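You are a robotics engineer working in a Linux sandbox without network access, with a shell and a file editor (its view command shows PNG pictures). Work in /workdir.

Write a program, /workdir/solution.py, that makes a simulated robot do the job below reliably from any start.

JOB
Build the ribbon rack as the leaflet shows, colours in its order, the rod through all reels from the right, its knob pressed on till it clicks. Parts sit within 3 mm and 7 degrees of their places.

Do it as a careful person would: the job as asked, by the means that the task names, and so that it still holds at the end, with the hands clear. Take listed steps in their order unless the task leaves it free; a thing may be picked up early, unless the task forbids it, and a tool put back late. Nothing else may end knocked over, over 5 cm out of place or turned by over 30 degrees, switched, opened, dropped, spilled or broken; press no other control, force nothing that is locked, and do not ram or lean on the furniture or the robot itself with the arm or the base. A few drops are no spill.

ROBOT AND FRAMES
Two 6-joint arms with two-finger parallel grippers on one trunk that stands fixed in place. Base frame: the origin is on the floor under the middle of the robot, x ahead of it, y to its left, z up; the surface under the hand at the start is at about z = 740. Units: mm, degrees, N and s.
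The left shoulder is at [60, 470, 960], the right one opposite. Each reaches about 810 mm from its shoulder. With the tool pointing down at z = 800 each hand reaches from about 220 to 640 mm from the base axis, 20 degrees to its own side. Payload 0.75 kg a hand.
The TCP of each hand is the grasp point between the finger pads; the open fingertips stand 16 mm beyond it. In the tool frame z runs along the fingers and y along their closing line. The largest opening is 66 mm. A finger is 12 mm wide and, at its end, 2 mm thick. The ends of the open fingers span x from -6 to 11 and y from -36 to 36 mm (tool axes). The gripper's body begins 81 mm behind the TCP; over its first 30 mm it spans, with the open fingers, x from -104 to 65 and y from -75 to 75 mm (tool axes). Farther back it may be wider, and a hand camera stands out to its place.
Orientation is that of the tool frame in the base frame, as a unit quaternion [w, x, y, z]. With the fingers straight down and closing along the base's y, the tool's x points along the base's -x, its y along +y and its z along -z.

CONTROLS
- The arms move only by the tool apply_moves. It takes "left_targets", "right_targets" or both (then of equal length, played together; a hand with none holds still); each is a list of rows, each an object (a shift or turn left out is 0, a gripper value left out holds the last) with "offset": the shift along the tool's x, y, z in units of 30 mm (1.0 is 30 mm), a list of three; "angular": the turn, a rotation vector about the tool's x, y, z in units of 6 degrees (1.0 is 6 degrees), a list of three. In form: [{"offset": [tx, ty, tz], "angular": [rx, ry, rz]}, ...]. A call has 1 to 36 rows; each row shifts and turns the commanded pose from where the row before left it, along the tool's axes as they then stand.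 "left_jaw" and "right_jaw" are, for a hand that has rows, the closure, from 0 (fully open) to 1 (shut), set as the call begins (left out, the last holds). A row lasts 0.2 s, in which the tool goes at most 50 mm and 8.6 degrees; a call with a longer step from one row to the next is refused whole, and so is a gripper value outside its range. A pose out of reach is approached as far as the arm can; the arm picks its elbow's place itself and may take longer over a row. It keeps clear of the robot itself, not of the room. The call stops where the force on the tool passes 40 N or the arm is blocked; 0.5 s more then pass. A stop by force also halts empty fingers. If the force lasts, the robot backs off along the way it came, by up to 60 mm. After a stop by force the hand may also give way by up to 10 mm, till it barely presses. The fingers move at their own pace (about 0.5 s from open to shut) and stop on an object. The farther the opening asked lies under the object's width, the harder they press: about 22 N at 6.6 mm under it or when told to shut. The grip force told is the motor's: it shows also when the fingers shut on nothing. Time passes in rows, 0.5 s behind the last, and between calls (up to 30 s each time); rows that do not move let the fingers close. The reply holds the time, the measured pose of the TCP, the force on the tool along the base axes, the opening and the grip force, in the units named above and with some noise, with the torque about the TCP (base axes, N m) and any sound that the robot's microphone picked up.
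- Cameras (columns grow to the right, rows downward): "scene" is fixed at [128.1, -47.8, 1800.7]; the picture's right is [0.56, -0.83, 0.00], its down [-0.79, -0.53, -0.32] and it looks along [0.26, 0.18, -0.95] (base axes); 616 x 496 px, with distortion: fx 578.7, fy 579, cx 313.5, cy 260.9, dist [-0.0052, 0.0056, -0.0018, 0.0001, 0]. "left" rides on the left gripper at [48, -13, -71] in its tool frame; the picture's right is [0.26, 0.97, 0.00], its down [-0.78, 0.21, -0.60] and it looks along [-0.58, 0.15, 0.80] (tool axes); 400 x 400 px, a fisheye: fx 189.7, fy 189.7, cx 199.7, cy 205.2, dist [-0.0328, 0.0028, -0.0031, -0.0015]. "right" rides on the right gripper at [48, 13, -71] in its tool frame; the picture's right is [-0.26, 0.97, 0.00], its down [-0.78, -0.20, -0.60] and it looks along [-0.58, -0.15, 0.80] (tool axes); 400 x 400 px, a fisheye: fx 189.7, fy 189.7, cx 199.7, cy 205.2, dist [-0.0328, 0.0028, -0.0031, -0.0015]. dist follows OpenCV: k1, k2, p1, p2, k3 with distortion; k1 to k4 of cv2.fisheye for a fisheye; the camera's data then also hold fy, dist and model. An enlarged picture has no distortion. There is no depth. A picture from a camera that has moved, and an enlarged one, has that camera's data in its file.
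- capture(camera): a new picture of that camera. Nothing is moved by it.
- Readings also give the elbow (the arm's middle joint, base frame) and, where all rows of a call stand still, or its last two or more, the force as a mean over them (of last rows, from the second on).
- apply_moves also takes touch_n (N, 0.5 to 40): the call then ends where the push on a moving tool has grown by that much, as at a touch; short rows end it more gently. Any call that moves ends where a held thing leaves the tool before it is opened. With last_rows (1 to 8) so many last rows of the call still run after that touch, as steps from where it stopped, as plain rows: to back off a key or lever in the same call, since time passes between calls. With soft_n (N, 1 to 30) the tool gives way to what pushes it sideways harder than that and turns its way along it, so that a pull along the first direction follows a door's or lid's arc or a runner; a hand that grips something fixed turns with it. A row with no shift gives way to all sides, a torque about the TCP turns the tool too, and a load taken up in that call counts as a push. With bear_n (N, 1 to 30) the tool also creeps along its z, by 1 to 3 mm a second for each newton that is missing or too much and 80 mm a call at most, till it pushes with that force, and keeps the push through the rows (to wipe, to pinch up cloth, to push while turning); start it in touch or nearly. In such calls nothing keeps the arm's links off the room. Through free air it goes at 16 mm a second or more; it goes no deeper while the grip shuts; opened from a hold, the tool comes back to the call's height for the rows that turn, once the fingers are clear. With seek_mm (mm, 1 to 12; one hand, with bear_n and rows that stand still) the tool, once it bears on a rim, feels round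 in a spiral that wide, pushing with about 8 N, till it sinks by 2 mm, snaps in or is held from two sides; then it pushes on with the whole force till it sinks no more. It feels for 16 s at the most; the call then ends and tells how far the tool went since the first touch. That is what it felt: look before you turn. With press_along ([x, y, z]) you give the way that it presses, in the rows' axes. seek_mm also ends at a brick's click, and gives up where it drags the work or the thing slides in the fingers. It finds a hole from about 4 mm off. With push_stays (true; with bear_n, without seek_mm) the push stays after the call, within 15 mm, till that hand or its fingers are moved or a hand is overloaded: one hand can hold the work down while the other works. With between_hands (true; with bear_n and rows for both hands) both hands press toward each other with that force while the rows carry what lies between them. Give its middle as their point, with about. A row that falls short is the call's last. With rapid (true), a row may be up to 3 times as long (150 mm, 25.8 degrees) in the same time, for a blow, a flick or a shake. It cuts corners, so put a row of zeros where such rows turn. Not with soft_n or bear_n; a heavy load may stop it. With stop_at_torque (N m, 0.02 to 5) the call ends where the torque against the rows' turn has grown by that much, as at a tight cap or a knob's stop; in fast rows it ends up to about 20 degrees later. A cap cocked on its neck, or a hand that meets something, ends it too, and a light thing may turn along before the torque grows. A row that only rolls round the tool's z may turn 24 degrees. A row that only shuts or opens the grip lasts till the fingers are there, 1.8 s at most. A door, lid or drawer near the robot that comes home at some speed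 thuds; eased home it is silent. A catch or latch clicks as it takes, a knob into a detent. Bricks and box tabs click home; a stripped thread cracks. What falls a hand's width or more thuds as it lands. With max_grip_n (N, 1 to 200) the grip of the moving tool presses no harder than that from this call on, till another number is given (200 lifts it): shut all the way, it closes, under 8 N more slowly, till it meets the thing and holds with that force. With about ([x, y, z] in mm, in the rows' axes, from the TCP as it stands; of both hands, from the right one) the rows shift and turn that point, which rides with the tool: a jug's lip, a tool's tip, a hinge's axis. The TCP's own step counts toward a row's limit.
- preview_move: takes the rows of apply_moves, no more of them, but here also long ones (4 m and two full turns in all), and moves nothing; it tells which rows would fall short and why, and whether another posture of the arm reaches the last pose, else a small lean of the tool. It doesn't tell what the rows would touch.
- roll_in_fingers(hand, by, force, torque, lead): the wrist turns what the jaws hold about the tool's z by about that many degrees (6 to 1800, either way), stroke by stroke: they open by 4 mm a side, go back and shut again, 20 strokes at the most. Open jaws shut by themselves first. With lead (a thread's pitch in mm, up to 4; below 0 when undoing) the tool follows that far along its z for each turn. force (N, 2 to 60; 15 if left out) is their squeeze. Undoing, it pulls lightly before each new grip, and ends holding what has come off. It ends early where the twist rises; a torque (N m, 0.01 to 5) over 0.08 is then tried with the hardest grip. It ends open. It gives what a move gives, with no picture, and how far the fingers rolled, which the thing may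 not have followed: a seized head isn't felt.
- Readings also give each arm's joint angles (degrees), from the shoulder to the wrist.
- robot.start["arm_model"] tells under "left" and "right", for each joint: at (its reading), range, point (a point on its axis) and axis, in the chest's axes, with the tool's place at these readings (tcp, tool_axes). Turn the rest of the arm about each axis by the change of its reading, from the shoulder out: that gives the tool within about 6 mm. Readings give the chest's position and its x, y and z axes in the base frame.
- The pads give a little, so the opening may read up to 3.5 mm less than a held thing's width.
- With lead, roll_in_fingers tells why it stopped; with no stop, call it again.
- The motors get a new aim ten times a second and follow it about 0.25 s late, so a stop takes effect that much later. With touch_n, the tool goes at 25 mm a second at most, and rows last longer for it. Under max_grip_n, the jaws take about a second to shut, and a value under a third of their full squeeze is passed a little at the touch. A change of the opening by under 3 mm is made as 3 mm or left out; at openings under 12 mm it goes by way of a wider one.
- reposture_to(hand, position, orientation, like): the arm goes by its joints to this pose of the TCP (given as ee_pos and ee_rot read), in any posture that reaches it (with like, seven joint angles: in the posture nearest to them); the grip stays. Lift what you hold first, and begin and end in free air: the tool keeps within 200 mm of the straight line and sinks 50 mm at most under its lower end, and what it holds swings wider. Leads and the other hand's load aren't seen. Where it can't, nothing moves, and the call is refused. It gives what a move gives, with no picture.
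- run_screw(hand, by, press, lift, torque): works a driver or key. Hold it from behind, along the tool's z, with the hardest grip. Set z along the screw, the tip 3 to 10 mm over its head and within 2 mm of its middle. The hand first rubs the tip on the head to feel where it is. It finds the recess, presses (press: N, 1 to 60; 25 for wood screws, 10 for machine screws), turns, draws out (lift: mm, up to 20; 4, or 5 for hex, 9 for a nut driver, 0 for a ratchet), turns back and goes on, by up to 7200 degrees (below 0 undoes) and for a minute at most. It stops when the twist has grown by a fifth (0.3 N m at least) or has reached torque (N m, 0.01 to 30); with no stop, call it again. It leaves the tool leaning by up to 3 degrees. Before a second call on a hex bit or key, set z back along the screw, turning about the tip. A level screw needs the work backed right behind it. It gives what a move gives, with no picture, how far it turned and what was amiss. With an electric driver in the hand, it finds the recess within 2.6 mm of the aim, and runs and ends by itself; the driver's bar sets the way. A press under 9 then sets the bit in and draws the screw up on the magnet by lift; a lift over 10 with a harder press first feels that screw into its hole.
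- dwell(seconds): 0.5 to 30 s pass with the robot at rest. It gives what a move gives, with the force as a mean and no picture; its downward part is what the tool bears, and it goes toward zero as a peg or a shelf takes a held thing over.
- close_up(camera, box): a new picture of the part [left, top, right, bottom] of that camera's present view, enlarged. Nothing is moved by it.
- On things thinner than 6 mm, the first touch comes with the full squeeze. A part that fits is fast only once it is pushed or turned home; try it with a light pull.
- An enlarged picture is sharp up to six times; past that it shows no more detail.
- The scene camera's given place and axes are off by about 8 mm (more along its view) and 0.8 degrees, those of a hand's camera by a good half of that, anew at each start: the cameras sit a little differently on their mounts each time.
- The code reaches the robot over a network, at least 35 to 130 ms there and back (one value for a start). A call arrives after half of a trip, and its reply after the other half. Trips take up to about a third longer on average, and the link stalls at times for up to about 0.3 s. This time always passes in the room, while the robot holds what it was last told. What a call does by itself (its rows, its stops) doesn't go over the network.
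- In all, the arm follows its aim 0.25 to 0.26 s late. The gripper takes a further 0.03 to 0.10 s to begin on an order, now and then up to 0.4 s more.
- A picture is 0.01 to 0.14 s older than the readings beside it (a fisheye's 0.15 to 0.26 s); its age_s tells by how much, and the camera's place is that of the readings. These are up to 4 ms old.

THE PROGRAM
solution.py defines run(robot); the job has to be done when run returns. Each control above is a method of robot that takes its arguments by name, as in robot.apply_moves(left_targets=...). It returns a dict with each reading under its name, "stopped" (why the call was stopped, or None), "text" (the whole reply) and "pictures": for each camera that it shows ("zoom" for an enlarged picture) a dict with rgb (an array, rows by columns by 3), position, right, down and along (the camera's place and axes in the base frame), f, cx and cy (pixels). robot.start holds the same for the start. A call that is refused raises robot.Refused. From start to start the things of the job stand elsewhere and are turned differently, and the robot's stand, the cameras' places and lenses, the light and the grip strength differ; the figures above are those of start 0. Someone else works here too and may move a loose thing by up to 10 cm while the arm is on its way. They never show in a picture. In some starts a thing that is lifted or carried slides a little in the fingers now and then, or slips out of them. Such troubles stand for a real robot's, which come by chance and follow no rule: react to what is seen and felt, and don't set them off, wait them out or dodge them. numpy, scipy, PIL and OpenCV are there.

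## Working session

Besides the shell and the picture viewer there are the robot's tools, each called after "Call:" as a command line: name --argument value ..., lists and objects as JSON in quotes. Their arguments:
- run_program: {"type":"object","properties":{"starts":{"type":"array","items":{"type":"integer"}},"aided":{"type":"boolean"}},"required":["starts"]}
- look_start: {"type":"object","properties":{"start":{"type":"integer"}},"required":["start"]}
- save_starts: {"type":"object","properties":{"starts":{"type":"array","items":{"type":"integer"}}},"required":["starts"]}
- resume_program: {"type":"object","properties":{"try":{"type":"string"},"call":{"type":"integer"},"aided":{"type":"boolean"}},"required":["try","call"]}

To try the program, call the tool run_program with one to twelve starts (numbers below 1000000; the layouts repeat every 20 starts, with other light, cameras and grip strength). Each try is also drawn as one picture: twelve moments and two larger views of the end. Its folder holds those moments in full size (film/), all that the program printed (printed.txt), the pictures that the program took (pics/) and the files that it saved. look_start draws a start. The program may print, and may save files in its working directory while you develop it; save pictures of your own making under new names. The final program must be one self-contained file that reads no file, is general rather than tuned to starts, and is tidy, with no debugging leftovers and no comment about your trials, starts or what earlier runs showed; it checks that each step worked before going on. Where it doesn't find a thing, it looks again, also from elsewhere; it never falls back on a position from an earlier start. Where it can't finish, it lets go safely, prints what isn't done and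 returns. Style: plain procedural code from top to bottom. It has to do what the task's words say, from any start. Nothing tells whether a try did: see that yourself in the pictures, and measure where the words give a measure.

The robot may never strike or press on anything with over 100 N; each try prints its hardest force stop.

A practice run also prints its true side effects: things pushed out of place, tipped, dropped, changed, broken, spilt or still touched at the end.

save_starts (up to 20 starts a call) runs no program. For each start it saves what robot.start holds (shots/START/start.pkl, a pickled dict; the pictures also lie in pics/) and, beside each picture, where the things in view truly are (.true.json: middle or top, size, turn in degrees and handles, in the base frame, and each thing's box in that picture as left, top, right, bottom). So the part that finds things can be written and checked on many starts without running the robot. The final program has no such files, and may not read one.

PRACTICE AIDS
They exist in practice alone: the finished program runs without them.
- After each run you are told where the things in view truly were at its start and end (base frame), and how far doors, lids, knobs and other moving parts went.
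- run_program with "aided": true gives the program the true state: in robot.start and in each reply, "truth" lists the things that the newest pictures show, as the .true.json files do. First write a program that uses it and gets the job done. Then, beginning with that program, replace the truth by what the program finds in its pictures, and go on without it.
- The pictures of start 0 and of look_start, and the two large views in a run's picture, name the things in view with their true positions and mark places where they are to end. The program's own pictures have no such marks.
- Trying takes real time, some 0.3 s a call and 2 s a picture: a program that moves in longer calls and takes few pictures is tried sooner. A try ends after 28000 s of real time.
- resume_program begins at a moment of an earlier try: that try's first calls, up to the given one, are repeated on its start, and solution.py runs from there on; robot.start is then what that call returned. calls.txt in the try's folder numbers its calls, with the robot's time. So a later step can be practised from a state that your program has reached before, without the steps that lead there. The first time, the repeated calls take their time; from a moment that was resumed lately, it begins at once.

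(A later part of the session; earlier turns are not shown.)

```bash
cd /workdir/dev; cat src/steps.py src/site.py
```

```text
# ---------------------------------------------------------------- putting the parts in

def in_rack(w, hand, T):
    """The tool pose at which the part in a hand has the pose T in the rack."""
    return carrying(w, hand, where(w, "base") @ T)


def take(w, name, goals, limits=(1.5, 1.2, 1.5)):
    """Lifts a part with the grip that suits it best where it lies and in one of its poses in the rack.
    A part that lies awkwardly is turned first. Returns the hand."""
    hand, grips = fitting_grips(w, name)
    if held(w, hand) == name and min(np.linalg.norm(six(w["value"][name] @ grip) * np.repeat([1, 40], 3)) for grip in grips) < 20:
        return hand
    for _ in range(4):
        if w["parent"][name] not in SIDE:
            ready(w, hand)
            others, options = standing(w, (name,)), []
            for k, grip in enumerate(grips):
                taking, twin = easiest(hand, name, where(w, name), grip, others)
                placing = max(min(ease(hand, T, span(name, grip)[1], others), 8 + leeway(hand, T))
                              for T in where(w, "base") @ np.array(goals) @ grip)
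                if taking > (-10 if w["parent"][name] else 2):
                    options.append((min(taking, placing) - 0.05 * k, grip, twin))
            if options:
                _, grip, twin = max(options, key=lambda option: option[0])
                anchor(w, hand)
                grasp(w, hand, name, grip, limits, twin)
                move(w, hand, [raised(where(w, hand), 30)], 40)
                check_grip(w, hand)
                return hand
        shift_part(w, name)
    raise Trouble("the %s hand cannot get at the %s" % (hand, name))


def rolled(w, hand, seat, approach):
    """The seat of the round part in a hand, rolled so that the hand comes from above, as far as it
    has room there and where it approaches from."""
    def worth(T):
        _, back, down = (T @ inv(w["value"][held(w, hand)]))[:3, 2] * [1, 1, -1]
        room = min(leeway(hand, in_rack(w, hand, U)) for U in (T, shift(*approach) @ T))
        return min(room, 15) - 20 * abs(np.arctan2(back, down))

    return max((seat @ turn(EX, a) for a in range(-180, 180, 4)), key=worth)


def see_work(w, hand, corners, names=(), camera=None):
    """Looks at a part of the rack, and at how the part in the hand stands to it."""
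    check_grip(w, hand)
    name, camera = held(w, hand), camera or hand
    view = expect(w, camera, apply(where(w, "base"), corners), ["base"], 0.06)
    see_held(w, camera, view, name)
    for other in names:
        observe(w, camera, view, other)


def line_up(w, hand, T, point, limits, degrees=1.2):
    """Brings a point of the part in a hand to where it is when the part has the pose T in the rack."""
    return settle(w, hand, in_rack(w, hand, T), where(w, "base"), limits, apply(w["value"][held(w, hand)], point), degrees)


def check_seat(w, hand, name, spread, corners):
    """Looks at a part that was let go, and returns how it stands to its seat."""
    jostle(w, "base")
    hang(w, name, "base", w["value"][name], spread)
    expect(w, hand, apply(where(w, "base"), corners), ["base", name])
    return inv(SEAT[name]) @ w["value"][name]


def seat_plate(w, name):
    """Sets an end or a divider in its slot: the front corner goes in first and finds the slot's end."""
    seat = SEAT[name]
    half, lean = (46, 4) if kind_of(name) == "end" else (30, 6)
    corner, foot = -half * EY, np.array([-half * EY, half * EY])
    region = box_corners(seat[0, 3] + np.array([-45, 45]), (-58, 50), (0, 75))

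    def leaning(back, depth, degrees=lean):
        return seat @ shift(0, back - half, BASE_TOP - SLOT_FLOOR - depth) @ turn(EX, degrees) @ shift(y=half)

    hand = take(w, name, [leaning(0, 8, 2)], (2, 1, 2))
    travel(w, hand, in_rack(w, hand, leaning(3, -30)))
    for push in (1.5, 3.5, 5.5, 2.5):
        see_work(w, hand, region)
        move(w, hand, [in_rack(w, hand, leaning(3, -6))], 40)
        see_work(w, hand, region)
        line_up(w, hand, leaning(3, -5), corner, (0.6, 1.5, 3))
        move(w, hand, [in_rack(w, hand, T) for T in (
            leaning(3, 5), leaning(-push, 5.5), leaning(0.5 - push, 8, 0), leaning(0.75 - push / 2, 11.5, 0))], 20)
        jostle(w, "base")
        loosen(w, name, 3 * slip_of(w, name))
        see_work(w, hand, region)
        if apply(between(w, "base", name), foot)[:, 2].max() < SLOT_FLOOR + 4.5:
            break
        move(w, hand, [raised(where(w, hand), 25)], 40)
    else:
        raise Trouble("the %s does not go into its slot" % name)
    release(w, hand)
    move(w, hand, [raised(where(w, hand), 40), drawn_in(hand, where(w, "base") @ shift(20 * SIDE[hand], 0, 45) @ between(w, "base", hand))])
    w["value"][name] = seat
    off = check_seat(w, hand, name, spread_of([0.3, 0.7, 2], [3, 1.5, 0.4]), region)
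    if apply(off, foot)[:, 2].max() > 2.5:
        raise Trouble("the %s is not down in its slot" % name)


def seat_reel(w, name):
    """Lowers a reel, held across its width, between its two plates."""
    seat, x = SEAT[name], SEAT[name][0, 3]
    plates = [n for n in SEAT if kind_of(n) in ("end", "divider") and abs(SEAT[n][0, 3] - x) < 20]
    region = box_corners((x - 45, x + 45), (-58, 58), (0, 110))
    hand = take(w, name, [seat @ turn(EX, a) for a in range(-20, 21, 10)], (1.5, 1, 1.5))
    seat = rolled(w, hand, seat, (0, 0, 85))
    travel(w, hand, in_rack(w, hand, raised(seat, 85)))
    for _ in range(4):
        see_work(w, hand, region, plates)
        move(w, hand, [in_rack(w, hand, raised(seat, 70))], 40)
        see_work(w, hand, region, plates)
        faces = [apply(w["value"][n], [body_of(n)["half"][0] * np.sign(x - SEAT[n][0, 3]), 0, 73])[0] for n in plates]
        midway = shift(np.mean(faces) - x) @ seat
        line_up(w, hand, raised(midway, 69), -29 * seat[2, :3], (0.6, 2, 4))
        move(w, hand, [in_rack(w, hand, raised(midway, 50))], 25)
        see_work(w, hand, region)
        if between(w, "base", name)[2, 3] < REEL_Z + 55:
            break
        move(w, hand, [raised(where(w, hand), 22)], 40)
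    else:
        raise Trouble("the %s does not go between its plates" % name)
    move(w, hand, [in_rack(w, hand, raised(seat, 25))], 30)
    move(w, hand, [in_rack(w, hand, raised(seat, -0.5))], 30)
    release(w, hand)
    move(w, hand, [where(w, hand) @ shift(z=-15), lifted(hand, where(w, hand) @ shift(z=-15), 45)])
    w["value"][name] = SEAT[name]
    off = check_seat(w, hand, name, spread_of([1, 1.5, 2], [0.01, 1.5, 1.5]), region)
    if np.any(np.array([abs(off[0, 3]), abs(off[1, 3]), off[2, 3]]) > (4, 3, 3)):
        raise Trouble("the %s does not sit on its ribs" % name)


def rattle(w):
    """Allows for the rack having been touched: the ends lean in their slots, and the base slides."""
    jostle(w, "base")
    for name in ("end 0", "end 1"):
        loosen(w, name, spread_of([0.2, 0.2, 0.1], [0.05, 2, 0.1]))


ROD_TIP = -ROD_LENGTH * EX


def rod_tip(w):
    return apply(between(w, "base", "rod"), ROD_TIP)


def threaded(w):
    """Whether the rod is in the rack or through it."""
    x, y, z = apply(between(w, "base", "rod"), np.outer([1, 0.5, 0], ROD_TIP)).T
    return -125 < x[0] < 92 and x[2] - x[0] > 0.9 * ROD_LENGTH and np.hypot(y - ROD_Y, z - ROD_Z).min() < 14


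def hold_rod(w):
    """Takes hold of the head of the rod, which is in the rack."""
    if held(w, "right") != "rod":
        ready(w, "right")
        grip = GRIPS["rod"][0]
        grasp(w, "right", "rod", grip, twin=easiest("right", "rod", where(w, "rod"), grip, standing(w, ("rod",)))[1])


def leave_rod(w):
    """Lets go of the rod, which then lies straight in its holes."""
    release(w, "right")
    hang(w, "rod", "base", shift(w["value"]["rod"][0, 3], ROD_Y, ROD_Z), spread_of([1.5, 0.6, 0.6], [0.01, 0.3, 0.3]))


def pull_rod(w):
    """Draws the rod straight out of the rack."""
    hold_rod(w)
    move(w, "right", [carrying(w, "right", where(w, "rod") @ shift(112 - rod_tip(w)[0]))], 25)
    jostle(w, "base", 6, 2)


def draw_rod(w, mm):
    """Moves the rod, which is in the rack, to the right."""
    base = where(w, "base")
    settle(w, "right", pose(mm * base[:3, 0]) @ where(w, "right"), base, (0.5, 3, 3), degrees=3, tries=5)


def thread_rod(w, name):
    """Holds the rod by its head and feeds it through the rack from the right, a bay at a time."""
    hand = "right"
    if threaded(w):
        pull_rod(w)
    take(w, name, [SEAT[name] @ turn(EX, a) for a in (0, 15, -15)])
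    seat = rolled(w, hand, SEAT[name], (215, 0, 10))

    def tip_at(x, dy=0.0, dz=0.0):
        return shift(x + ROD_LENGTH - seat[0, 3], dy, dz) @ seat

    def see_tip():
        rattle(w)
        see_work(w, hand, box_corners((0, rod_tip(w)[0] + 150), (-58, 58), (0, 84)), ["end 1"], "left")

    def feed(x, dy, dz):
        move(w, hand, [in_rack(w, hand, tip_at(x, dy, dz))], 20)
        see_tip()
        return rod_tip(w)[0] < x + 6

    travel(w, hand, in_rack(w, hand, tip_at(115, 0, 10)))
    base = where(w, "base")
    mouth, entering = apply(base, (95, ROD_Y, ROD_Z)), gripper(in_rack(w, hand, tip_at(65)), 42)
    watch(w, "left", mouth, base[:3, :3] @ [-0.3, -0.1, -1], entering)
    see_tip()
    move(w, hand, [in_rack(w, hand, tip_at(93))], 30)
    see_tip()
    watch(w, "left", mouth, base[:3, :3] @ [-0.3, 1, -0.5], entering)
    for dy, dz in ((0, 0), (0, -2), (0, 2.5), (2.5, -1), (-2.5, -1), (0, -4)):
        see_tip()
        line_up(w, hand, tip_at(91, dy, dz), ROD_TIP, (3, 1, 1), 0.8)
        if feed(72, dy, dz) and feed(57, 0, min(dz, 0) - 0.5):
            break
        move(w, hand, [in_rack(w, hand, tip_at(93))], 30)
    else:
        raise Trouble("the rod does not find the first hole")
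    watch(w, "left", apply(base, (-95, ROD_Y, ROD_Z)), base[:3, :3] @ [0.3, 1, -0.7])
    expect(w, "left", corners_of(w, "base"), ["base"])
    drift = np.zeros(2)
    for x in (31, 0, -31, -62, -100):
        for aside in ((0, 0.5), (0, 2.5), (2, 1), (-2, 1), (0, -2)):
            move(w, hand, [in_rack(w, hand, tip_at(x, *(aside - drift)))], 20)
            jostle(w, "base", 3, 1)
            expect(w, "left", corners_of(w, "base"), ["base"])
            if rod_tip(w)[0] < x + 7:
                drift += 0.7 * ((between(w, "base", name) - seat)[1:3, 3] - aside)
                break
            move(w, hand, [in_rack(w, hand, tip_at(rod_tip(w)[0] + 10))], 20)
        else:
            raise Trouble("the rod does not get through")
    for _ in range(4):
        rattle(w)
        check_grip(w, hand)
        loosen(w, name, spread_of([2.5, 0.4, 0.4], 0.2))
        seen = look(w, "left", apply(where(w, "base"), box_corners((-110, -30), (-58, 58), (0, 84))), ["base", "end 0", name])
        short = (between(w, "base", name) - seat)[0, 3] if seen[-1] else 4
        if short < 1.5:
            return
        draw_rod(w, -0.5 - short)
    raise Trouble("the rod is not home")


STIFFNESS = np.array([1.35, 4.3, 4.1, 1.15, 2.1, 0.2])
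MOST_LEAD = np.radians(7.1)


def squeeze(w, pushes, bias):
    """One step of pressing: each hand is kept at a pose and leads it by as much as its force takes.
    Tells whether the arms could press harder."""
    aims, spare = {}, True
    for hand, (goal, force) in pushes.items():
        q = reading_for(w, hand, goal)
        T, points, axes = chain(hand, q)
        lead = np.radians(np.cross(axes, apply(T, PINCH) - points) @ force / 1000 / STIFFNESS)
        bias[hand] = bias[hand] + 0.5 * (q - w["joints"][hand])
        share = min(1, MOST_LEAD / np.abs(lead + bias[hand] + q - w["joints"][hand]).max())
        aims[hand] = [q + lead_of(hand, q)[0] + share * lead + bias[hand]] * 3
        spare = spare and share > 0.85
    try:
        command(w, aims)
    except Trouble:
        return False
    return spare


def press_knob(w, name):
    """Sets the knob on the rod's tip and presses it home against the right hand, which holds the rod's head."""
    hand = "left"
    region = box_corners((-130, -30), (-58, 58), (0, 84))
    if w["parent"][name] == "base":
        return
    take(w, name, [SEAT[name] @ R for R in ROLLS])
    hold_rod(w)
    seat = rolled(w, hand, SEAT[name], (-35, 0, 15))
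    travel(w, hand, in_rack(w, hand, shift(-35, 0, 15) @ seat))
    for x in (-26, -19):
        see_work(w, hand, region, ["end 0", "rod"])
        move(w, hand, [in_rack(w, hand, shift(x) @ seat)], 30)
    see_work(w, hand, region, ["end 0", "rod"])
    line_up(w, hand, shift(-19) @ seat, 10 * EX, (2.5, 0.9, 0.9))
    move(w, hand, [in_rack(w, hand, shift(-2) @ seat)], 15)
    rattle(w)
    see_work(w, hand, region, ["end 0"])
    axis, holding = where(w, "base")[:3, 0], where(w, "right")
    bias, w["clicked"] = {h: np.zeros(6) for h in SIDE}, False
    for force in range(2, 29, 2):
        along = between(w, "base", name)[0, 3] - seat[0, 3]
        pushes = {hand: (in_rack(w, hand, shift(along) @ seat), force * axis), "right": (holding, -force * axis)}
        if not squeeze(w, pushes, bias) or w["clicked"]:
            break
    if w["clicked"]:
        hang(w, name, "base", SEAT[name], spread_of(1, 1))
    command(w, {h: led(w, h, [w["joints"][h]] * 3) for h in SIDE})
    if held(w, hand):
        raise Trouble("the knob does not click home")
    set_jaw(w, hand, SPANS[name][1])
    move(w, hand, [where(w, hand) @ shift(z=-30)])


def offsets_along_rod(w):
    """Looks how far the knob and each of the reels are to the right of their places."""
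    jostle(w, "base", 2, 0.7)
    rattle(w)
    for name in REELS:
        hang(w, name, "base", SEAT[name], spread_of([2, 0.7, 0.7], [0.01, 1.5, 1.5]))
    hang(w, "knob", "base", raised(SEAT["knob"], -0.5), spread_of([3, 0.4, 0.4], [0.01, 0.5, 0.5]))
    region = apply(where(w, "base"), box_corners((-110, 100), (-58, 58), (0, 84)))
    if not all(look(w, "left", region, ["base", "end 0", "knob", "end 1"] + REELS)[:3]):
        raise Trouble("the camera does not show the knob on the rack")
    return np.array([(between(w, "base", name) - SEAT[name])[0, 3] for name in ["knob"] + REELS])


def centre_rod(w):
    """The rod drags the reels and tips the plates. It is run to the left stop, where all lie the same
    way, and then drawn back to the middle."""
    hold_rod(w)
    base = where(w, "base")
    watch(w, "left", apply(base, (-30, ROD_Y, ROD_Z)), base[:3, :3] @ [0.1, 1, -1.5])
    draw_rod(w, min(-0.6, -2.8 - offsets_along_rod(w)[0]))
    for _ in range(4):
        off = offsets_along_rod(w).mean()
        if abs(off) < 0.7:
            break
        draw_rod(w, -0.9 * off)
    leave_rod(w)
    move(w, "right", [where(w, "right") @ shift(z=-30)])
    if abs(offsets_along_rod(w).mean()) > 1.6:
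        raise Trouble("the rod does not rest in the middle")


def lay_bar(w, name):
    """Lays the guide bar in the notches of the two ends."""
    hand = "right"
    region = box_corners((-100, 100), (-58, 20), (0, 100))
    seats = [SEAT[name] @ F for F in FLIPS]

    def see_bar():
        for camera in ("right", "left"):
            see_work(w, hand, region, ["end 0", "end 1"], camera)

    take(w, name, seats, (3, 1.2, 1.5))
    seat = max(seats, key=lambda T: room_at(hand, in_rack(w, hand, T)))
    travel(w, hand, in_rack(w, hand, raised(seat, 35)))
    base = where(w, "base")
    watch(w, "left", apply(base, (-70, NOTCH_Y, 75)), base[:3, :3] @ [0.2, 1, -0.6], gripper(in_rack(w, hand, seat), 25), (170, 200))
    for _ in range(4):
        see_bar()
        move(w, hand, [in_rack(w, hand, raised(seat, 18))], 30)
        see_bar()
        line_up(w, hand, raised(seat, 18), np.zeros(3), (0.8, 0.7, 3), 0.8)
        move(w, hand, [in_rack(w, hand, raised(seat, 2))], 20)
        see_bar()
        if apply(between(w, "base", name), [80 * EX, -80 * EX])[:, 2].max() < seat[2, 3] + 7:
            break
        move(w, hand, [raised(where(w, hand), 25)], 40)
    else:
        raise Trouble("the bar does not go into its notches")
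    line_up(w, hand, shift(-0.5, 0, 0.5) @ seat, np.zeros(3), (0.6, 3, 1.5), 3)
    release(w, hand)
    move(w, hand, [lifted(hand, where(w, hand), 50)])
    w["value"][name] = seat
    off = check_seat(w, "left", name, spread_of([2, 1, 2], [1, 1, 0.5]), region)
    if abs(off[0, 3] + 0.4) > 2 or apply(off, [80 * EX, -80 * EX])[:, 2].max() > 3:
        raise Trouble("the bar does not lie in its place")


# ---------------------------------------------------------------- a place to build in

# The poses that a hand has to reach over the rack, each with others that would do instead.
RACK_WORK = [("left", [grip_at((x, 0, z), 90, tilt) for tilt in (33, 50)]) for x in END_X for z in (72, 120)]
RACK_WORK += [("left", [shift(x, ROD_Y, 122) @ turn(EX, roll) @ grip_at((0, 0, 0), 0, tilt) for roll in (15, 30)])
              for x, tilt in ((62, 15), (0, 10), (-62, 0))]
RACK_WORK += [("right", [shift(x, ROD_Y, 65) @ turn(EX, roll) @ grip_at((0, 0, 0), 180, 25) for roll in (0, -20)]) for x in (95, 300)]
RACK_WORK += [("left", [grip_at((-110, ROD_Y, 80), 180, -50)]), ("right", [grip_at((0, NOTCH_Y, 120), 180, 20)])]


def flat_pose(x, y, yaw):
    return shift(x, y, TABLE) @ turn(EZ, yaw)


def choose_site(w):
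    """A pose for the base where both hands can work on it, clear of the small parts if that can be had."""
    now = where(w, "base")
    grid = np.array([(now[0, 3], now[1, 3], yaw_of(now))] + [
        (x, y, yaw) for x in range(270, 500, 10) for y in range(-140, 150, 10) for yaw in range(-135, -65, 5)])
    c, s = np.cos(np.radians(grid[:, 2:])), np.sin(np.radians(grid[:, 2:]))

    def placed(points):
        points = np.asarray(points, float)
        return np.stack([grid[:, :1] + c * points[:, 0] - s * points[:, 1],
                         grid[:, 1:2] + s * points[:, 0] + c * points[:, 1], TABLE + points[:, 2] + 0 * c], axis=2)

    def distance(name, xs, ys):
        points = apply(where(w, name), body_of(name)["skin"][::3])
        dx, dy = points[:, 0] - grid[:, :1], points[:, 1] - grid[:, 1:2]
        x, y = c * dx + s * dy, c * dy - s * dx
        return np.maximum(np.maximum(xs[0] - x, x - xs[1]), np.maximum(ys[0] - y, y - ys[1])).min(axis=1)

    def least(rooms):
        return np.min([np.max([np.minimum(room, most) for room, most in zip(ways, (28, 9))], axis=0) for ways in rooms], axis=0)

    room = least([ARM_REACH - np.linalg.norm(placed([apply(T, -HAND * EZ) for T in poses]) - SHOULDER[hand], axis=2).T
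                  for hand, poses in RACK_WORK])
    free = np.min([distance(name, (-100, 100), (-58, 58)) for name in ("stand", "cradle", "rest", "rod", "leaflet")], axis=0)
    loose = {name: distance(name, (-100, 100), (-58, 58)) < 20 for name in ("knob", "bar")}
    inside = map_at(w["table"], placed(level_frame((-100, 100), (-58, 58), 0))).min(axis=1)
    lever = np.abs((grid[:, :2] - SHOULDER["left"][:2]) * np.hstack([s, -c])).sum(axis=1)
    score = 0.5 * np.minimum(free, 30) - 4 * np.maximum(15 - free, 0) - 20 * np.maximum(10 - free, 0) - 10 * loose["knob"] - 14 * loose["bar"]
    score -= 30 * (inside == 0) + 0.15 * np.maximum(lever - 480, 0) + 0.01 * np.linalg.norm(grid[:, :2] - now[:2, 3], axis=1)
    score[0] += 10 + 10 * loose["knob"][0] + 14 * loose["bar"][0]
    worth, best = lambda room: room - 3 * np.maximum(9 - room, 0), (-np.inf, 0)
    for k in np.argsort(-score - worth(room)):
        if score[k] + worth(room[k]) < best[0]:
            break
        left = least([[leeway(hand, flat_pose(*grid[k]) @ T) for T in poses] for hand, poses in RACK_WORK])
        best = max(best, (score[k] + worth(left), k))
    return flat_pose(*grid[best[1]])


def remaining(T, site):
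    return np.linalg.norm(T[:2, 3] - site[:2, 3]) + abs(wrap(yaw_of(T) - yaw_of(site)))


def base_way(w, hand, grip, site, others):
    """The poses through which a grip slides the base as near to its site as it can."""
    now = where(w, "base")
    start, end = np.array([*now[:2, 3], yaw_of(now)]), np.array([*site[:2, 3], yaw_of(site)])
    end[2] = start[2] + wrap(end[2] - start[2])
    spins = (0, -360 * np.sign(end[2] - start[2])) if abs(end[2] - start[2]) > 120 else (0,)
    asides = sorted(((dx, dy) for dx in (0, -30, 30, -60, 60) for dy in (0, -35, 35, -70, -105)), key=np.linalg.norm)
    ways = [[end]] + [[(*end[:2] + aside, start[2]), (*end[:2] + aside, end[2] + spin), end + (0, 0, spin)]
                      for aside in asides for spin in spins]
    near, best = min(gap([(BODIES["base"], T)], others, 13) - 1 for T in (now, site)), [now]
    for way in ways:
        stops, poses = np.array([start] + way), []
        for a, b in zip(stops, stops[1:]):
            n = int(max(np.linalg.norm(b[:2] - a[:2]) / 10, abs(b[2] - a[2]) / 5)) + 1
            poses += [flat_pose(*(a + (b - a) * k / n)) for k in range(1, n + 1)]
        for k, T in enumerate(poses):
            if room_at(hand, T @ grip) < 4 or gap([(BODIES["base"], T)] + gripper(T @ grip, 42), others, 13) < near:
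                break
            if remaining(T, site) < remaining(best[-1], site):
                best = poses[:k + 1]
        if remaining(best[-1], site) < 1:
            break
    return best


def plan_base_move(w, site, but=()):
    """How far from the site the base is left, the hand, its grip across a pair of ribs, and the way."""
    now, others, plans = where(w, "base"), standing(w, ("base",) + but), []
    for x in (0, 31, -31, 62, -62):
        for tilt in (10, 20, 0, -10, 30, -20, 38, -30):
            for hand in SIDE:
                for yaw in (0, 180):
                    height = BASE_TOP + 5.2 * abs(np.sin(np.radians(tilt)))
                    grip = shift(x, ROD_Y, height) @ tool_turn(yaw, tilt) @ shift(-PINCH[0], 0, -16)
                    if min(room_at(hand, raised(now @ grip, z)) for z in (0, 45)) > 8 and gap(gripper(now @ grip, 58), others) > 10:
                        poses = base_way(w, hand, grip, site, others)
                        plans.append((remaining(poses[-1], site), hand, grip, poses))
                        if plans[-1][0] < 1:
                            return plans[-1]
        if len(plans) > 5:
            break
    return min(plans, key=lambda plan: plan[0], default=(np.inf, None, None, None))


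def slide_base(w, hand, grip, poses):
    """The base is too heavy to be carried far out, so the hand only takes some of its weight."""
    grasp(w, hand, "base", raised(grip, -0.5), (3, 2, 1))
    grip = inv(w["value"]["base"])
    follow(w, hand, [raised(T, 8) @ grip for T in [where(w, "base")] + poses + poses[-1:]])
    check_grip(w, hand)
    move(w, hand, [poses[-1] @ grip], 30)
    release(w, hand, flat_pose(*where(w, "base")[:2, 3], yaw_of(where(w, "base"))))
    move(w, hand, [lifted(hand, where(w, hand), 70)], 100, 66)
    expect(w, hand, corners_of(w, "base"), ["base"], 0.12)


def lay_base(w):
    """Brings the base to where both hands reach it, with its front towards the robot."""
    for _ in range(10):
        site = choose_site(w)
        far = remaining(where(w, "base"), site)
        if far < 9:
            return
        left, hand, grip, poses = plan_base_move(w, site)
        if left > max(far / 3, 10):
            left, hand, grip, poses = plan_base_move(w, site, ("knob", "bar"))
        if left > far - 5:
            print("No hand can bring the base to a better place.")
            return
        swept = [(BODIES["base"], T) for T in poses[::3] + [poses[-1], site]]
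        in_way = [name for name in SEAT if w["parent"][name] in SIDE]
        in_way += [name for name in ("knob", "bar") if gap([(body_of(name), where(w, name))], swept) < 10]
        if in_way:
            shift_part(w, in_way[0], swept)
        elif ready(w, hand):
            slide_base(w, hand, grip, poses)
    raise Trouble("the base did not get to its place")
```

```bash
cd /workdir/dev; cat t_ref.py t_conf.py; cat src/debug.py
```

```text
"""t_ref.py run:call:wfile ... : wide stage of the re-finder on recorded pictures"""
from lib import *
import os,re,time,cv2
from PIL import Image
from mont import mont
g=lib(*'geo shape parts fit belief room move grip find'.split()); globals().update(g)
def pic(d,calls,n):
    P=sorted(int(f.split('_')[0]) for f in os.listdir(d+'/pics') if f.endswith('zoom.png'))
    p=dict(calls[n][2]['pictures']['zoom']); p['rgb']=np.array(Image.open(d+'/pics/%03d_zoom.png'%P[sum(c[0]=='close_up' for c in calls[:n])]).convert('RGB')); return p
def old_survey(d,calls):
    ws=sorted(int(f[2:-4]) for f in os.listdir(d) if f.startswith('w_')); n=[k for k in ws if k>10][0]
    w0=pickle.load(open(d+'/w_%d.pkl'%n,'rb'))
    k=max(i for i in range(n) if calls[i][0]=='close_up')
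    return prepare(pic(d,calls,k)),{m:where(w0,m) for m in w0['things']}
if __name__=='__main__':
  ims=[]
  for case in sys.argv[1:]:
    run,n=case.split(':'); n=int(n); d='/workdir/runs/'+(run if '_' in run else '026_start'+run)
    calls=[c for c in pickle.load(open(d+'/calls.pkl','rb'))['calls'] if not isinstance(c[2],str)]
    log=open(d+'/log.txt').read(); name=re.search(r'\[%d\] FIND (.*)'%n,log)[1]
    w=pickle.load(open(d+'/w_%d.pkl'%max(k for k in (int(f[2:-4]) for f in os.listdir(d) if f.startswith('w_')) if k<=n),'rb'))
    k=next(i for i in range(n,len(calls)) if calls[i][0]=='close_up')
    take_reply(w,next(c[2] for c in calls[k::-1] if c[0] not in('close_up','capture')))
    if 'overview' not in w: w['overview'],w['surveyed']=old_survey(d,calls)
    tr=re.search(r'\[(\d+)\]\s+TRUE %s (.*)'%name,log[log.index('[%d] FIND'%n):]); truth=np.array(eval(re.search(r'\), (\[.*?\])',tr[2])[1])) if tr else np.zeros(3)
    hints=[where(w,name),w['surveyed'][name],where(w,'base')@SEAT[name]]; forget(w,name)
    view=prepare(pic(d,calls,k)); t=time.time()
    for o in ('stand','base','rest'): observe(w,'scene',view,o,.45)
    clues=clues_to(w,'scene',view,name,w['colour'].get(name) or COLOURS_OF.get(kind_of(name),['wood'])); im=view['rgb'].copy(); line='%s %s true %s:'%(case,name,truth)
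    for j,tries in zip(range(5),guesses(clues,relief(w),name,shape_of(name),hints)):
        T=tries[0][0]; c=apply(T,body_of(name)['centre']); line+=' %.2f/%d(%.0f)'%(rating(clues,shape_of(name),T,np.zeros((1,3)))[0],len(tries),np.linalg.norm(c-truth))
        for u in project(view,apply(clues['back']@T,outline(shape_of(name),inv(clues['back']@T)[:3,3])[0][::2])): cv2.circle(im,(int(u[0]),int(u[1])),0,[(0,255,0),(255,255,0),(255,0,0),(255,0,255),(0,0,255)][j],-1)
    print(line,'%.0fs'%(time.time()-t),flush=True)
    ims+=[im,np.dstack([(255*clues['filling']).astype(np.uint8),(255*clues['edges'].max(0)).astype(np.uint8),0*im[...,0]])]
  mont(ims,4,'v.png')
import re,glob,sys,numpy as np
for d in sorted(sum((glob.glob('/workdir/runs/%s_*'%r) for r in sys.argv[1:]),[])):
    L=open(d+'/log.txt').read().split('\n')
    for i,l in enumerate(L):
        m=re.match(r'\[(\d+)\]\s+TRUE (.*?) \(array\(\[(.*?)\]\)',l)
        if not m or 'FOUND' not in L[i-1]: continue
        name=m[2]; off=np.array([float(x) for x in m[3].split(',')]); n=int(m[1])
        views={}
        for k in range(i-1,0,-1):
            mm=re.match(r'\[(\d+)\]\s+match (\w+) %s n (\d+) m (\S+) odd (\S+)'%name,L[k])
            if mm and int(mm[1]) not in views: views[int(mm[1])]=(mm[2][0],mm[3],mm[4],mm[5])
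            if len(views)>=4: break
        print(d[-11:],n,'%-9s'%name,'BAD ' if np.linalg.norm(off)>16 else 'ok  ',' | '.join('%d%s n%s %s o%s'%(k,*v) for k,v in sorted(views.items())))


# ======== DEV ONLY
import pickle, time as _time
from PIL import Image as _Image
np.set_printoptions(precision=2,suppress=True,linewidth=200)
_LOG=open('log.txt','w'); _N=[0]; _CALLS=[]; _SHOT={}; _QUIET=[0]
def dbg(*a):
    print('[%d]'%_N[0],*a,file=_LOG,flush=True)
class _Wrap:
    def __init__(s,r): s._r=r; s.start=r.start; s.Refused=r.Refused
    def __getattr__(s,n):
        def f(**k):
            try: r=getattr(s._r,n)(**k)
            except s.Refused as e:
                dbg('REFUSED',n,e); _CALLS.append((n,k,str(e))); raise
            _N[0]+=1
            _CALLS.append((n,k,{a:({c:{x:y for x,y in p.items() if x!='rgb'} for c,p in b.items()} if a=='pictures' else b) for a,b in r.items()}))
            if r.get('stopped'): dbg('STOPPED',r['stopped'])
            extra=[] if 'truth' in r and not 'heard' in r['text'] else [l[:200] for l in r['text'].split('\n') if 'click' in l or not l.startswith(('time','left','right','chest','stopped')) and 'of its own' not in l and l!='taken']
            if extra: dbg('TEXT',extra)
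            return r
        return f
def _draw(w,camera,view,name,fit,shape=None):
    key=id(view)
    if key not in _SHOT:
        _SHOT.clear()
        _SHOT[key]=(view,'ov_%04d_%s.jpg'%(_N[0],camera[0]),cv2.resize(view['rgb'],None,fx=1.5,fy=1.5,interpolation=cv2.INTER_CUBIC),[])
    _,fn,im,names=_SHOT[key]
    shape=shape or (finger_shape(opening(w,name)) if name in SIDE else shape_of(name))
    col=[(0,255,0),(0,255,255),(255,255,0),(255,0,255)][len(names)%4]; names.append(name)
    pts=visible_edges(view,shape,fit['pose'],screens(w,camera,name))[0]
    for u in project(view,apply(fit['pose'],pts)) if len(pts) else []:
        cv2.circle(im,(int(((u[0]+.5)*1.5-.5)*16),int(((u[1]+.5)*1.5-.5)*16)),11,col,-1,cv2.LINE_AA,4)
    cv2.putText(im,'%d %s %.2f'%(_N[0],name,fit['match']),(4,14*len(names)),0,.45,col,1,cv2.LINE_AA)
    _Image.fromarray(im).save(fn,quality=88)
_match=match
def match(w,camera,view,name,*a,**k):
    t=_time.time()
    fit=_match(w,camera,view,name,*a,**k)
    if fit is None: dbg('  match',camera,name,None)
    else:
        dbg('  match',camera,name,'n',fit['count'],'m %.2f odd %.1f'%(fit['match'],fit['odd']),'chg',fit['change']*[1,1,1,57.3,57.3,57.3],'sd',np.sqrt(np.diag(np.linalg.inv(np.linalg.inv(fit['spread'])+fit['info'])))*[1,1,1,57.3,57.3,57.3],'%.1fs'%(_time.time()-t))
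        if not _QUIET[0]:
            _draw(w,camera,view,name,fit,*a[:1])
    return fit
_best_pose=best_pose; _observe=observe
def best_pose(*a,**k):
    _QUIET[0]=1
    try: return _best_pose(*a,**k)
    finally: _QUIET[0]=0
def observe(*a,**k):
    _QUIET[0]=0
    return _observe(*a,**k)
_likely=likely_poses
def likely_poses(*a):
    t=_time.time(); r=_likely(*a); dbg('  likely',len(a[4]),len(a[5]),[(round(float(s),2),T[:3,3].round().tolist(),round(yaw_of(T))) for s,T in sorted(r,key=lambda o:-o[0])[:3]],'%.1fs'%(_time.time()-t)); return r
_find=find
def find(w,name,*a,**k):
    dbg('FIND',name); r=_find(w,name,*a,**k); T=where(w,name); dbg('FOUND',name,T[:3,3].round(1),'yaw %.1f'%yaw_of(T),'up',T[2,:3]); return r
_settle=settle
def settle(w,hand,goal,frame,limits,point=PINCH,*a,**k):
    n=_N[0]; o0=miss(w,hand,goal,point); R=frame[:3,:3].T
    ok=_settle(w,hand,goal,frame,limits,point,*a,**k); o=miss(w,hand,goal,point)
    dbg('  settle',hand,ok,_N[0]-n,'from',R@o0[0],R@np.degrees(o0[1]),'to',R@o[0],R@np.degrees(o[1]))
    return ok
_travel=travel
def travel(w,hand,goal,*a,**k):
    t=_time.time(); _travel(w,hand,goal,*a,**k); o=miss(w,hand,goal,PINCH)
    dbg('  travel',hand,'at',where(w,hand)[:3,3].round(1),'miss',o[0],np.degrees(o[1]),'room %.0f'%room_at(hand,goal),'w',opening(w,hand),'%.1fs'%(_time.time()-t))
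_set_jaw=set_jaw
def set_jaw(w,hand,width):
    _set_jaw(w,hand,width); dbg('  jaw',hand,width,opening(w,hand),w['reply'][hand+'_grip_force'])
_DEG=np.array([1,1,1,57.3,57.3,57.3])
_see_work=see_work
def see_work(w,hand,*a,**k):
    _see_work(w,hand,*a,**k); n=held(w,hand); dbg('  WORK',n,six(inv(SEAT[n])@between(w,'base',n))*_DEG)
_check_seat=check_seat
def check_seat(w,hand,name,*a,**k):
    r=_check_seat(w,hand,name,*a,**k); dbg('  SEAT',name,six(r)*_DEG); return r
_move=move
def move(w,hand,goals,*a,**k):
    _move(w,hand,goals,*a,**k); o=miss(w,hand,goals[-1],PINCH)
    dbg('  move',hand,'at',where(w,hand)[:3,3].round(1),'miss',o[0],np.degrees(o[1]),'F',w['reply'][hand+'_force'],'w',opening(w,hand))
_squeeze=squeeze
def squeeze(w,pushes,bias):
    r=_squeeze(w,pushes,bias); dbg('  press %.0f'%np.linalg.norm(pushes['left'][1]),r,'knob',(between(w,'base','knob')-SEAT['knob'])[:3,3],'rod',(between(w,'base','rod')-SEAT['rod'])[:3,3],w['reply']['left_mean force'],w['reply']['right_mean force']); return r
_centre_rod=centre_rod
def centre_rod(w):
    _centre_rod(w); dbg('  CENTRED',{n:round(float((between(w,'base',n)-SEAT[n])[0,3]),1) for n in list(SEAT)[:13]})
def save_world(w):
    pickle.dump({k:v for k,v in w.items() if k not in ('robot','reply')},open('w_%d.pkl'%_N[0],'wb'))
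def load_world(robot):
    """resume: /workdir/dev/resume.txt lists run folders; the one whose saved time fits is taken"""
    import glob
    best=None
    for line in open('/workdir/dev/resume.txt').read().split('\n'):
        if line.strip():
            run,n=line.split(); w=pickle.load(open('/workdir/runs/%s/w_%s.pkl'%(run,n),'rb'))
            d=sum(np.linalg.norm(w['read'][h][:3,3]-robot.start[h+'_ee_pos']) for h in SIDE)
            if best is None or d<best[0]: best=(d,w,int(n),run)
    d,w,n,run=best; _N[0]=n; w['robot']=robot; take_reply(w,robot.start); dbg('RESUMED',run,n,d)
    return w
_print=print
def print(*a,**k):
    if 'file' in k: return _print(*a,**k)
    dbg('PRINT',*a); _print('[%d]'%_N[0],*[str(x)[:130] for x in a])
def _stepwrap(d,f):
    def g(w,*a):
        dbg('STEP',d); w['todo']=d; save_world(w); return f(w,*a)
    return g
STEPS[:]=[(d,_stepwrap(d,globals()[f.__name__]),*a) for d,f,*a in STEPS]
_regroup=regroup
def regroup(w):
    dbg('REGROUP'); save_world(w); _regroup(w)
_easiest=easiest
def easiest(hand,name,T,grip,others):
    return _easiest(hand,name,T,grip,others)
_grasp=grasp
def grasp(w,hand,name,grip,limits=(1.5,1.2,1.5),twin=np.eye(4)):
    T=where(w,name)@twin@grip
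    dbg('GRASP',hand,name,'ease %.1f'%ease(hand,T,span(name,grip)[1],standing(w,(name,))),'z',T[:3,2],'y',T[:3,1]); _grasp(w,hand,name,grip,limits,twin)
_plan_shift=plan_shift
def plan_shift(w,name,*a):
    t=_time.time(); r=_plan_shift(w,name,*a)
    if r is None: dbg('SHIFT none','%.1fs'%(_time.time()-t)); return r
    dbg('SHIFT',name,r[0],'to',r[3][:3,3],'up',r[3][2,:3],'tool z',(r[3]@r[1])[:3,2],'%.1fs'%(_time.time()-t)); return r
_plan_drag=plan_drag
def plan_drag(w,name,*a):
    t=_time.time(); r=_plan_drag(w,name,*a); dbg('DRAG',name,r[0],r[1][:3,3],'tool z',r[1][:3,2],'way',r[2],'%.1fs'%(_time.time()-t)); return r
_choose_site=choose_site
def choose_site(w):
    r=_choose_site(w); T=where(w,'base'); dbg('SITE',(r[:2,3],yaw_of(r)),'now',T[:2,3],yaw_of(T)); return r
import os as _os, json as _json
_CFG=_json.load(open('/workdir/dev/inject.json')) if _os.path.exists('/workdir/dev/inject.json') else {}
_RNG=[None]; _DROPS={}; _INTRAVEL=[0]; _ROBOT=[None]
_travel2=travel
def travel(w,hand,goal,*a,**k):
    _INTRAVEL[0]=1
    try: return _travel2(w,hand,goal,*a,**k)
    finally: _INTRAVEL[0]=0
_follow=follow
def follow(w,hand,poses,width=None):
    n=held(w,hand)
    if _INTRAVEL[0] and n in SEAT and _DROPS.get(n,0)<_CFG.get('most',1) and _RNG[0].random()<_CFG.get(kind_of(n),0):
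        _DROPS[n]=_DROPS.get(n,0)+1; k=int(_RNG[0].integers(1,min(len(poses),_CFG.get('rows',14))+1))
        dbg('INJECT',n,'row',k,'of',len(poses)); _print('[%d] INJECT'%_N[0],n)
        _follow(w,hand,poses[:k]); _follow(w,hand,poses[k-1:k+2],min(66,opening(w,hand)+20)); _set_jaw(w,hand,0); anchor(w,hand)
        raise Trouble('injected drop')
    return _follow(w,hand,poses,width)
def _truth(kind=None):
    r=_ROBOT[0]
    return r.capture(camera='scene').get('truth') if 'truth' in r.start else None
_NAMES={'end':'rack end','divider':'rack divider','rod':'reel rod','knob':'rod knob','bar':'guide bar','base':'ribbon rack base'}
def _true_of(w,name,tr):
    key=_NAMES.get(kind_of(name)) or (RIBBONS[int(name[-1])]+' satin reel' if name in REELS else name)
    c=middle_of(w,name); ts=sorted((t for t in tr if key in t['name']),key=lambda t:np.linalg.norm(t['centre']-c))
    return (np.round(c-ts[0]['centre'],1),ts[0]['centre'],ts[0]['yaw'],ts[0]['tilt']) if ts else None
_find2=find
def find(w,name):
    again=name in w['value'] and name in SEAT
    try: return _find2(w,name)
    finally:
        if again and 'truth' in _ROBOT[0].start: dbg('  TRUE',name,_true_of(w,name,_ROBOT[0]._r_capture()))
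def _judge(tr):
    b=[t for t in tr if t['name']=='ribbon rack base'][0]; B=inv(shift(*b['centre'][:2],TABLE)@turn(EZ,b['yaw']))
    P={n:[apply(B,t['centre']) for t in tr if k in t['name']] for n in SEAT for k in [_NAMES.get(kind_of(n)) or RIBBONS[int(n[-1])]+' satin']}
    out={}
    for n in SEAT:
        goal=apply(SEAT[n],body_of(n)['centre']); out[n]=min((p-goal for p in P[n]),key=np.linalg.norm,default=np.full(3,99.))
    worst=max(out,key=lambda n:np.linalg.norm(out[n]))
    dbg('JUDGE',{n:v.round(1).tolist() for n,v in out.items()})
    _print('worst',worst,out[worst].round(1),'x:',' '.join('%.1f'%out[n][0] for n in SEAT))
_run=run
def run(robot):
    r=_Wrap(robot); _ROBOT[0]=r; r._r_capture=lambda: r.capture(camera='scene')['truth']
    dbg('CWD',_os.getcwd(),robot.start['left_ee_pos'])
    def _same(k):
        ts=_json.load(open('/workdir/shots/%d/pics/000_scene.true.json'%k))['things']
        return sum(t['name']==u['name'] and np.linalg.norm(np.subtract(t['centre'],u['centre']))<2 for t in ts for u in robot.start['truth'])>2
    if 'truth' not in robot.start or (_CFG.get('only') and not any(_same(k) for k in _CFG['only'])): _CFG.clear()
    _RNG[0]=np.random.default_rng([int(abs(x)*10) for x in robot.start['left_ee_pos']]+[int(robot.start['pictures']['scene']['rgb'].sum()),_CFG.get('seed',0)])
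    try:
        _run(r)
        if 'truth' in robot.start: _judge(r._r_capture())
    except Exception:
        import traceback; dbg(traceback.format_exc()); _print('CRASH',traceback.format_exc()[-300:])
    finally:
        import resource; u=resource.getrusage(resource.RUSAGE_SELF)
        dbg('END'); _print('calls',_N[0],'cpu %.0f rss %.0f'%(u.ru_utime+u.ru_stime,u.ru_maxrss/1024)); pickle.dump(dict(start=robot.start,calls=_CALLS),open('calls.pkl','wb'))
```

```bash
cd /workdir/dev; cat t_h.py; cat src/fit.py | sed -n 1,175p; timeout 560 python3 t_ref.py 029_start79:240 029_start57:254 029_start73:163 029_start57:73
```

```text
from lib import *
import os,re,time,cv2
from t_ref import pic
from mont import mont
g=lib(*'geo shape parts fit belief room move grip find'.split()); globals().update(g)
d='/workdir/runs/028_start55'; name='divider 3'
calls=[c for c in pickle.load(open(d+'/calls.pkl','rb'))['calls'] if not isinstance(c[2],str)]
ims=[]
for n,cam in ((174,'scene'),(214,'left'),(273,'left'),(326,'right')):
    w=pickle.load(open(d+'/w_170.pkl','rb'))
    take_reply(w,next(c[2] for c in calls[n-1::-1] if c[0] not in('close_up','capture')))
    hints=[where(w,name),w['surveyed'][name],where(w,'base')@SEAT[name]]; forget(w,name)
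    view=prepare(pic(d,calls,n-1)); t=time.time()
    for o in ('stand','base','rest'): observe(w,cam,view,o,.45)
    clues=clues_to(w,cam,view,name,['wood']); im=view['rgb'].copy(); line='%d:'%n; heights=relief(w)
    for j,tries in zip(range(5),guesses(clues,heights,name,shape_of(name),hints)):
        T=tries[0][0]; c=apply(T,body_of(name)['centre']); line+=' %.2f/%d%s'%(rating(clues,shape_of(name),T,np.zeros((1,3)))[0],len(tries),c.round())
        for u in project(view,apply(clues['back']@T,outline(shape_of(name),inv(clues['back']@T)[:3,3])[0][::2])): cv2.circle(im,(int(u[0]),int(u[1])),0,[(0,255,0),(255,255,0),(255,0,0),(255,0,255),(0,0,255)][j],-1)
        if n==174 and j==0:
            zoom=prepare(pic(d,calls,174))
            doubt=lambda T: 0.006 * unsteady(heights, body_of(name), T) - 0.3 * rating(clues, shape_of(name), T, np.zeros((1, 3)))[0]
            best_pose(w,cam,zoom,name,None,tries,None,8,doubt); f=match(w,cam,zoom,name,None,8); T=where(w,'scene camera')@f['pose']
            print('zoom',f['match'],f['odd'],apply(T,body_of(name)['centre']),T[2,:3]); forget(w,name)
    print(line,'%.0fs'%(time.time()-t),flush=True)
    ims+=[im,np.dstack([(255*clues['filling']).astype(np.uint8),(255*clues['edges'].max(0)).astype(np.uint8),0*im[...,0]])]
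mont(ims,4,'v.png')


# ---------------------------------------------------------------- fitting shapes to pictures

def camera_pose(picture):
    U, _, V = np.linalg.svd(np.array([picture["right"], picture["down"], picture["along"]]).T)
    return pose(picture["position"], U @ V)


def project(lens, points):
    """Pixels of points given in the camera's frame."""
    points = np.asarray(points, float)
    if lens.get("model") == "fisheye":
        r = np.hypot(points[..., 0], points[..., 1]) + 1e-9
        t = np.arctan2(r, points[..., 2])
        k = lens["dist"]
        scale = t * (1 + k[0] * t ** 2 + k[1] * t ** 4 + k[2] * t ** 6 + k[3] * t ** 8) / r
    else:
        scale = 1 / np.maximum(points[..., 2], 1e-3)
    return points[..., :2] * (scale * lens["f"])[..., None] + [lens["cx"], lens["cy"]]


def prepare(picture):
    """A picture with the slopes of its brightness and of its two colour differences."""
    view = {k: picture[k] for k in ("rgb", "f", "cx", "cy", "model", "dist") if k in picture}
    rgb = picture["rgb"].astype(np.float32)
    logs = np.log(cv2.GaussianBlur(rgb, (0, 0), 0.8) + 0.25 * np.median(rgb) + 4)
    red, green, blue = cv2.split(logs)
    layers = cv2.merge([(red + green + blue) / 3, 1.3 * (red - green), 0.9 * ((red + green) / 2 - blue)])
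    view["dx"] = cv2.Sobel(layers, cv2.CV_32F, 1, 0, scale=1 / 8)
    view["dy"] = cv2.Sobel(layers, cv2.CV_32F, 0, 1, scale=1 / 8)
    view["light"], view["layers"] = layers[..., 0].copy(), layers
    view["grain"] = max(float(np.median(np.linalg.norm(view["dx"], axis=2))), 0.002)
    return view


def sample(image, pixels):
    pixels = pixels.astype(np.float32)
    return cv2.remap(image, pixels[..., 0], pixels[..., 1], cv2.INTER_LINEAR, borderMode=cv2.BORDER_REPLICATE)


def in_picture(view, pixels, margin=3):
    height, width = view["rgb"].shape[:2]
    return np.all((pixels > margin) & (pixels < np.array([width, height]) - 1 - margin), axis=-1)


def visible_edges(view, shape, T, others):
    """The edge points of a shape at T (camera frame) that show, given other (shape, pose, margin)s."""
    eye = inv(T)[:3, 3]
    points, tangents, sorts = outline(shape, eye)
    seen = apply(T, points)
    keep = (seen[:, 2] > 15) & in_picture(view, project(view, seen))
    keep[keep] = ~hidden(points[keep], eye, shape["solids"])
    for other, place, margin in others:
        back = inv(place)
        keep[keep] = ~hidden(apply(back, seen[keep]), back[:3, 3], other["solids"], margin)
    return points[keep], tangents[keep], sorts[keep]


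def linearise(view, T, points, tangents):
    """Pixels of edge points, the edges' normals there, and the pixels' change with the shape's six numbers."""
    seen = apply(T, points)
    pixels = project(view, seen)
    by_axis = np.stack([project(view, seen + 0.01 * T[:3, k]) - pixels for k in range(3)], axis=2) * 100
    along = np.einsum("nij,nj->ni", by_axis, tangents)
    normals = along[:, ::-1] * [1, -1] / (np.linalg.norm(along, axis=1, keepdims=True) + 1e-9)
    return pixels, normals, np.concatenate([by_axis, np.cross(points[:, None, :], by_axis)], axis=2)


def edge_candidates(view, pixels, normals, grooves, reach):
    """Offsets along each normal of the four strongest edges (or dark lines) nearby, and their strengths."""
    steps = np.arange(-reach - 1, reach + 1.01, 0.5)
    across = normals[:, ::-1] * [1, -1]
    at = pixels[:, None, :] + steps[None, :, None] * normals[:, None, :]
    lanes = [at + k * across[:, None, :] for k in (-1.5, 0, 1.5)]
    dx, dy = (sum(sample(view[name], lane) for lane in lanes) / 3 for name in ("dx", "dy"))
    response = np.linalg.norm(dx * normals[:, None, :1] + dy * normals[:, None, 1:], axis=2)
    response -= np.linalg.norm(dx * across[:, None, :1] + dy * across[:, None, 1:], axis=2)
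    if grooves.any():
        line, side = at[grooves], 2.0 * normals[grooves][:, None, :]
        left, middle, right = (sample(view["light"], line + k * side) for k in (-1, 0, 1))
        response[grooves] = ((left + right) / 2 - middle - 0.25 * np.abs(left - right)) / 2
    before, here, after = response[:, :-2], response[:, 1:-1], response[:, 2:]
    peaks = np.where((here > before) & (here >= after), here, 0)
    offsets = steps[1:-1] + 0.25 * (before - after) / np.minimum(before - 2 * here + after, -1e-9)
    best = np.argsort(-peaks, axis=1)[:, :4]
    excess = np.maximum(np.take_along_axis(peaks, best, 1) - 1.2 * view["grain"], 0)
    return np.clip(np.take_along_axis(offsets, best, 1), -reach - 2, reach + 2), excess / (excess + 0.02)


def edge_maps(view, blur, masks=(1,) * 8):
    """For eight directions, how near each pixel is to an edge with that normal."""
    maps = []
    for a, mask in zip(np.arange(8) * np.pi / 8, masks):
        c, s = np.float32(np.cos(a)), np.float32(np.sin(a))
        response = np.linalg.norm(view["dx"] * c + view["dy"] * s, axis=2)
        response -= np.linalg.norm(view["dy"] * c - view["dx"] * s, axis=2) + 1.5 * view["grain"]
        response = np.maximum(response, 0) * mask
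        response = cv2.dilate(response / (response + np.float32(0.025)), np.ones((blur, blur), np.uint8))
        maps.append(cv2.GaussianBlur(response, (0, 0), blur / 2))
    return np.array(maps)


def direction_bins(normals):
    return np.round(np.arctan2(normals[:, 1], normals[:, 0]) * 8 / np.pi).astype(int) % 8


def search_pose(view, pixels, normals, change, spread):
    """The few changes of pose within the spread (a covariance) that lay most edge points on edges."""
    rng = np.random.default_rng(0)
    root, some = np.linalg.cholesky(spread), rng.permutation(len(pixels))[:250]
    pixels, bins, change = pixels[some], direction_bins(normals[some]), change[some] @ root
    power, ways = np.linalg.eigh(np.einsum("nij,nik->jk", change, change) / len(change))
    sizes = np.sqrt(np.maximum(power, 1e-9))
    if sizes.max() < 1.5:
        return [np.zeros(6)]
    last = np.array(view["light"].shape[::-1]) - 1
    count = int(np.clip(6 * np.maximum(1, 0.3 * sizes).prod(), 3000, 20000))
    tries = 1.25 * rng.standard_normal((count, 6)) * np.minimum(1, sizes / 4) @ ways.T
    for blur in (7, 5, 3, 3):
        if blur not in view:
            view[blur] = edge_maps(view, blur)
        score = 0
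        for pixel, by_try, direction in zip(pixels, change, bins):
            column, row = np.clip(np.rint(pixel + tries @ by_try.T), 0, last).astype(int).T
            score += view[blur][direction][row, column] / len(pixels)
        ranked, kept = tries[np.argsort(0.002 * np.sum(tries ** 2, axis=1) - score)[:400]], []
        while len(ranked) and len(kept) < 12:
            kept.append(ranked[0])
            ranked = ranked[np.linalg.norm((ranked - ranked[0]) @ ways * sizes, axis=1) > 1.5 * blur]
        jitter = rng.standard_normal((len(kept), 120, 6)) * np.minimum(0.6, 0.45 * blur / sizes) @ ways.T
        tries = np.vstack([kept, (np.array(kept)[:, None, :] + jitter).reshape(-1, 6)])
    return [root @ k for k in kept[:3]]


def refine_pose(view, shape, T0, spread, others, change):
    """Pulls a shape onto the edges in a picture. The pose is T0 @ small(change), in the camera's frame.
    A seventh number lets round sides look a little thicker or thinner than they are."""
    stiffness = block_diag(np.linalg.inv(spread), 2.0)
    for reach, widths in ((6, (3.0, 2.2, 1.6, 1.2)), (3, (1.2, 0.9, 0.7, 0.6, 0.6))):
        T = T0 @ small(change)
        points, tangents, sorts = visible_edges(view, shape, T, others)
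        if len(points) < 12:
            return None
        pixels, normals, by_pose = linearise(view, T, points, tangents)
        offsets, strengths = edge_candidates(view, pixels, normals, sorts == GROOVE, reach)
        rows, step = np.column_stack([np.einsum("ni,nij->nj", normals, by_pose), sorts == ROUND]), np.zeros(7)
        for width in widths:
            misses = offsets - (rows @ step)[:, None]
            shares = strengths * np.exp(-0.5 * (misses / width) ** 2)
            total = shares.sum(axis=1)
            weights = total / (total + 0.15) / max(1, len(rows) / 150)
            targets = (shares * offsets).sum(axis=1) / (total + 1e-12)
            info = rows.T @ (rows * weights[:, None])
            step = np.linalg.solve(info + stiffness, rows.T @ (weights * targets) - stiffness[:, :6] @ change)
        change = six(small(change) @ small(step[:6]))
    support = (strengths * np.exp(-0.5 * (offsets - (rows @ step)[:, None]) ** 2)).max(axis=1)
    info -= np.outer(info[6], info[6]) / (info + stiffness)[6, 6]
    return {"pose": T0 @ small(change), "change": change, "info": info[:6, :6], "count": len(rows),
            "match": float(support.mean()), "odd": float(change @ stiffness[:6, :6] @ change + 2 * step[6] ** 2)}


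def fit_shape(view, shape, T0, spread, others=(), aside=np.inf):
    """Best pose of a shape near T0 (camera frame) in a picture, or None.
    It is sought no farther than about aside (mm) across the line of sight."""
    points, tangents, _ = visible_edges(view, shape, T0, others)
    if len(points) < 12:
        return None
    ray, narrow = unit(inv(T0)[:3, 3]), np.linalg.inv(spread)
    narrow[:3, :3] += (np.eye(3) - np.outer(ray, ray)) / aside ** 2
    starts = search_pose(view, *linearise(view, T0, points, tangents), np.linalg.inv(narrow))
    fits = [refine_pose(view, shape, T0, spread, others, start) for start in starts]
    return max((f for f in fits if f), key=lambda f: f["match"] - 0.002 * f["odd"], default=None)
029_start79:240 divider 2 true [421.   4. 785.]: 0.15/20(39) 0.07/20(259) -0.00/2(105) 0.08/1(234) 0.08/3(316) 26s
029_start57:254 divider 0 true [498. 265. 783.]: 0.08/20(38) 0.12/20(494) 0.11/4(411) 0.03/2(180) 0.01/2(175) 29s
029_start73:163 divider 3 true [384. 224. 777.]: 0.03/20(217) 0.00/1(118) 0.10/5(17) 0.00/7(176) 0.08/7(101) 28s
029_start57:73 end 1 true [522. 123. 791.]: 0.27/20(8) 0.06/20(77) 0.15/20(54) -0.02/1(88) 0.14/4(69) 56s
```

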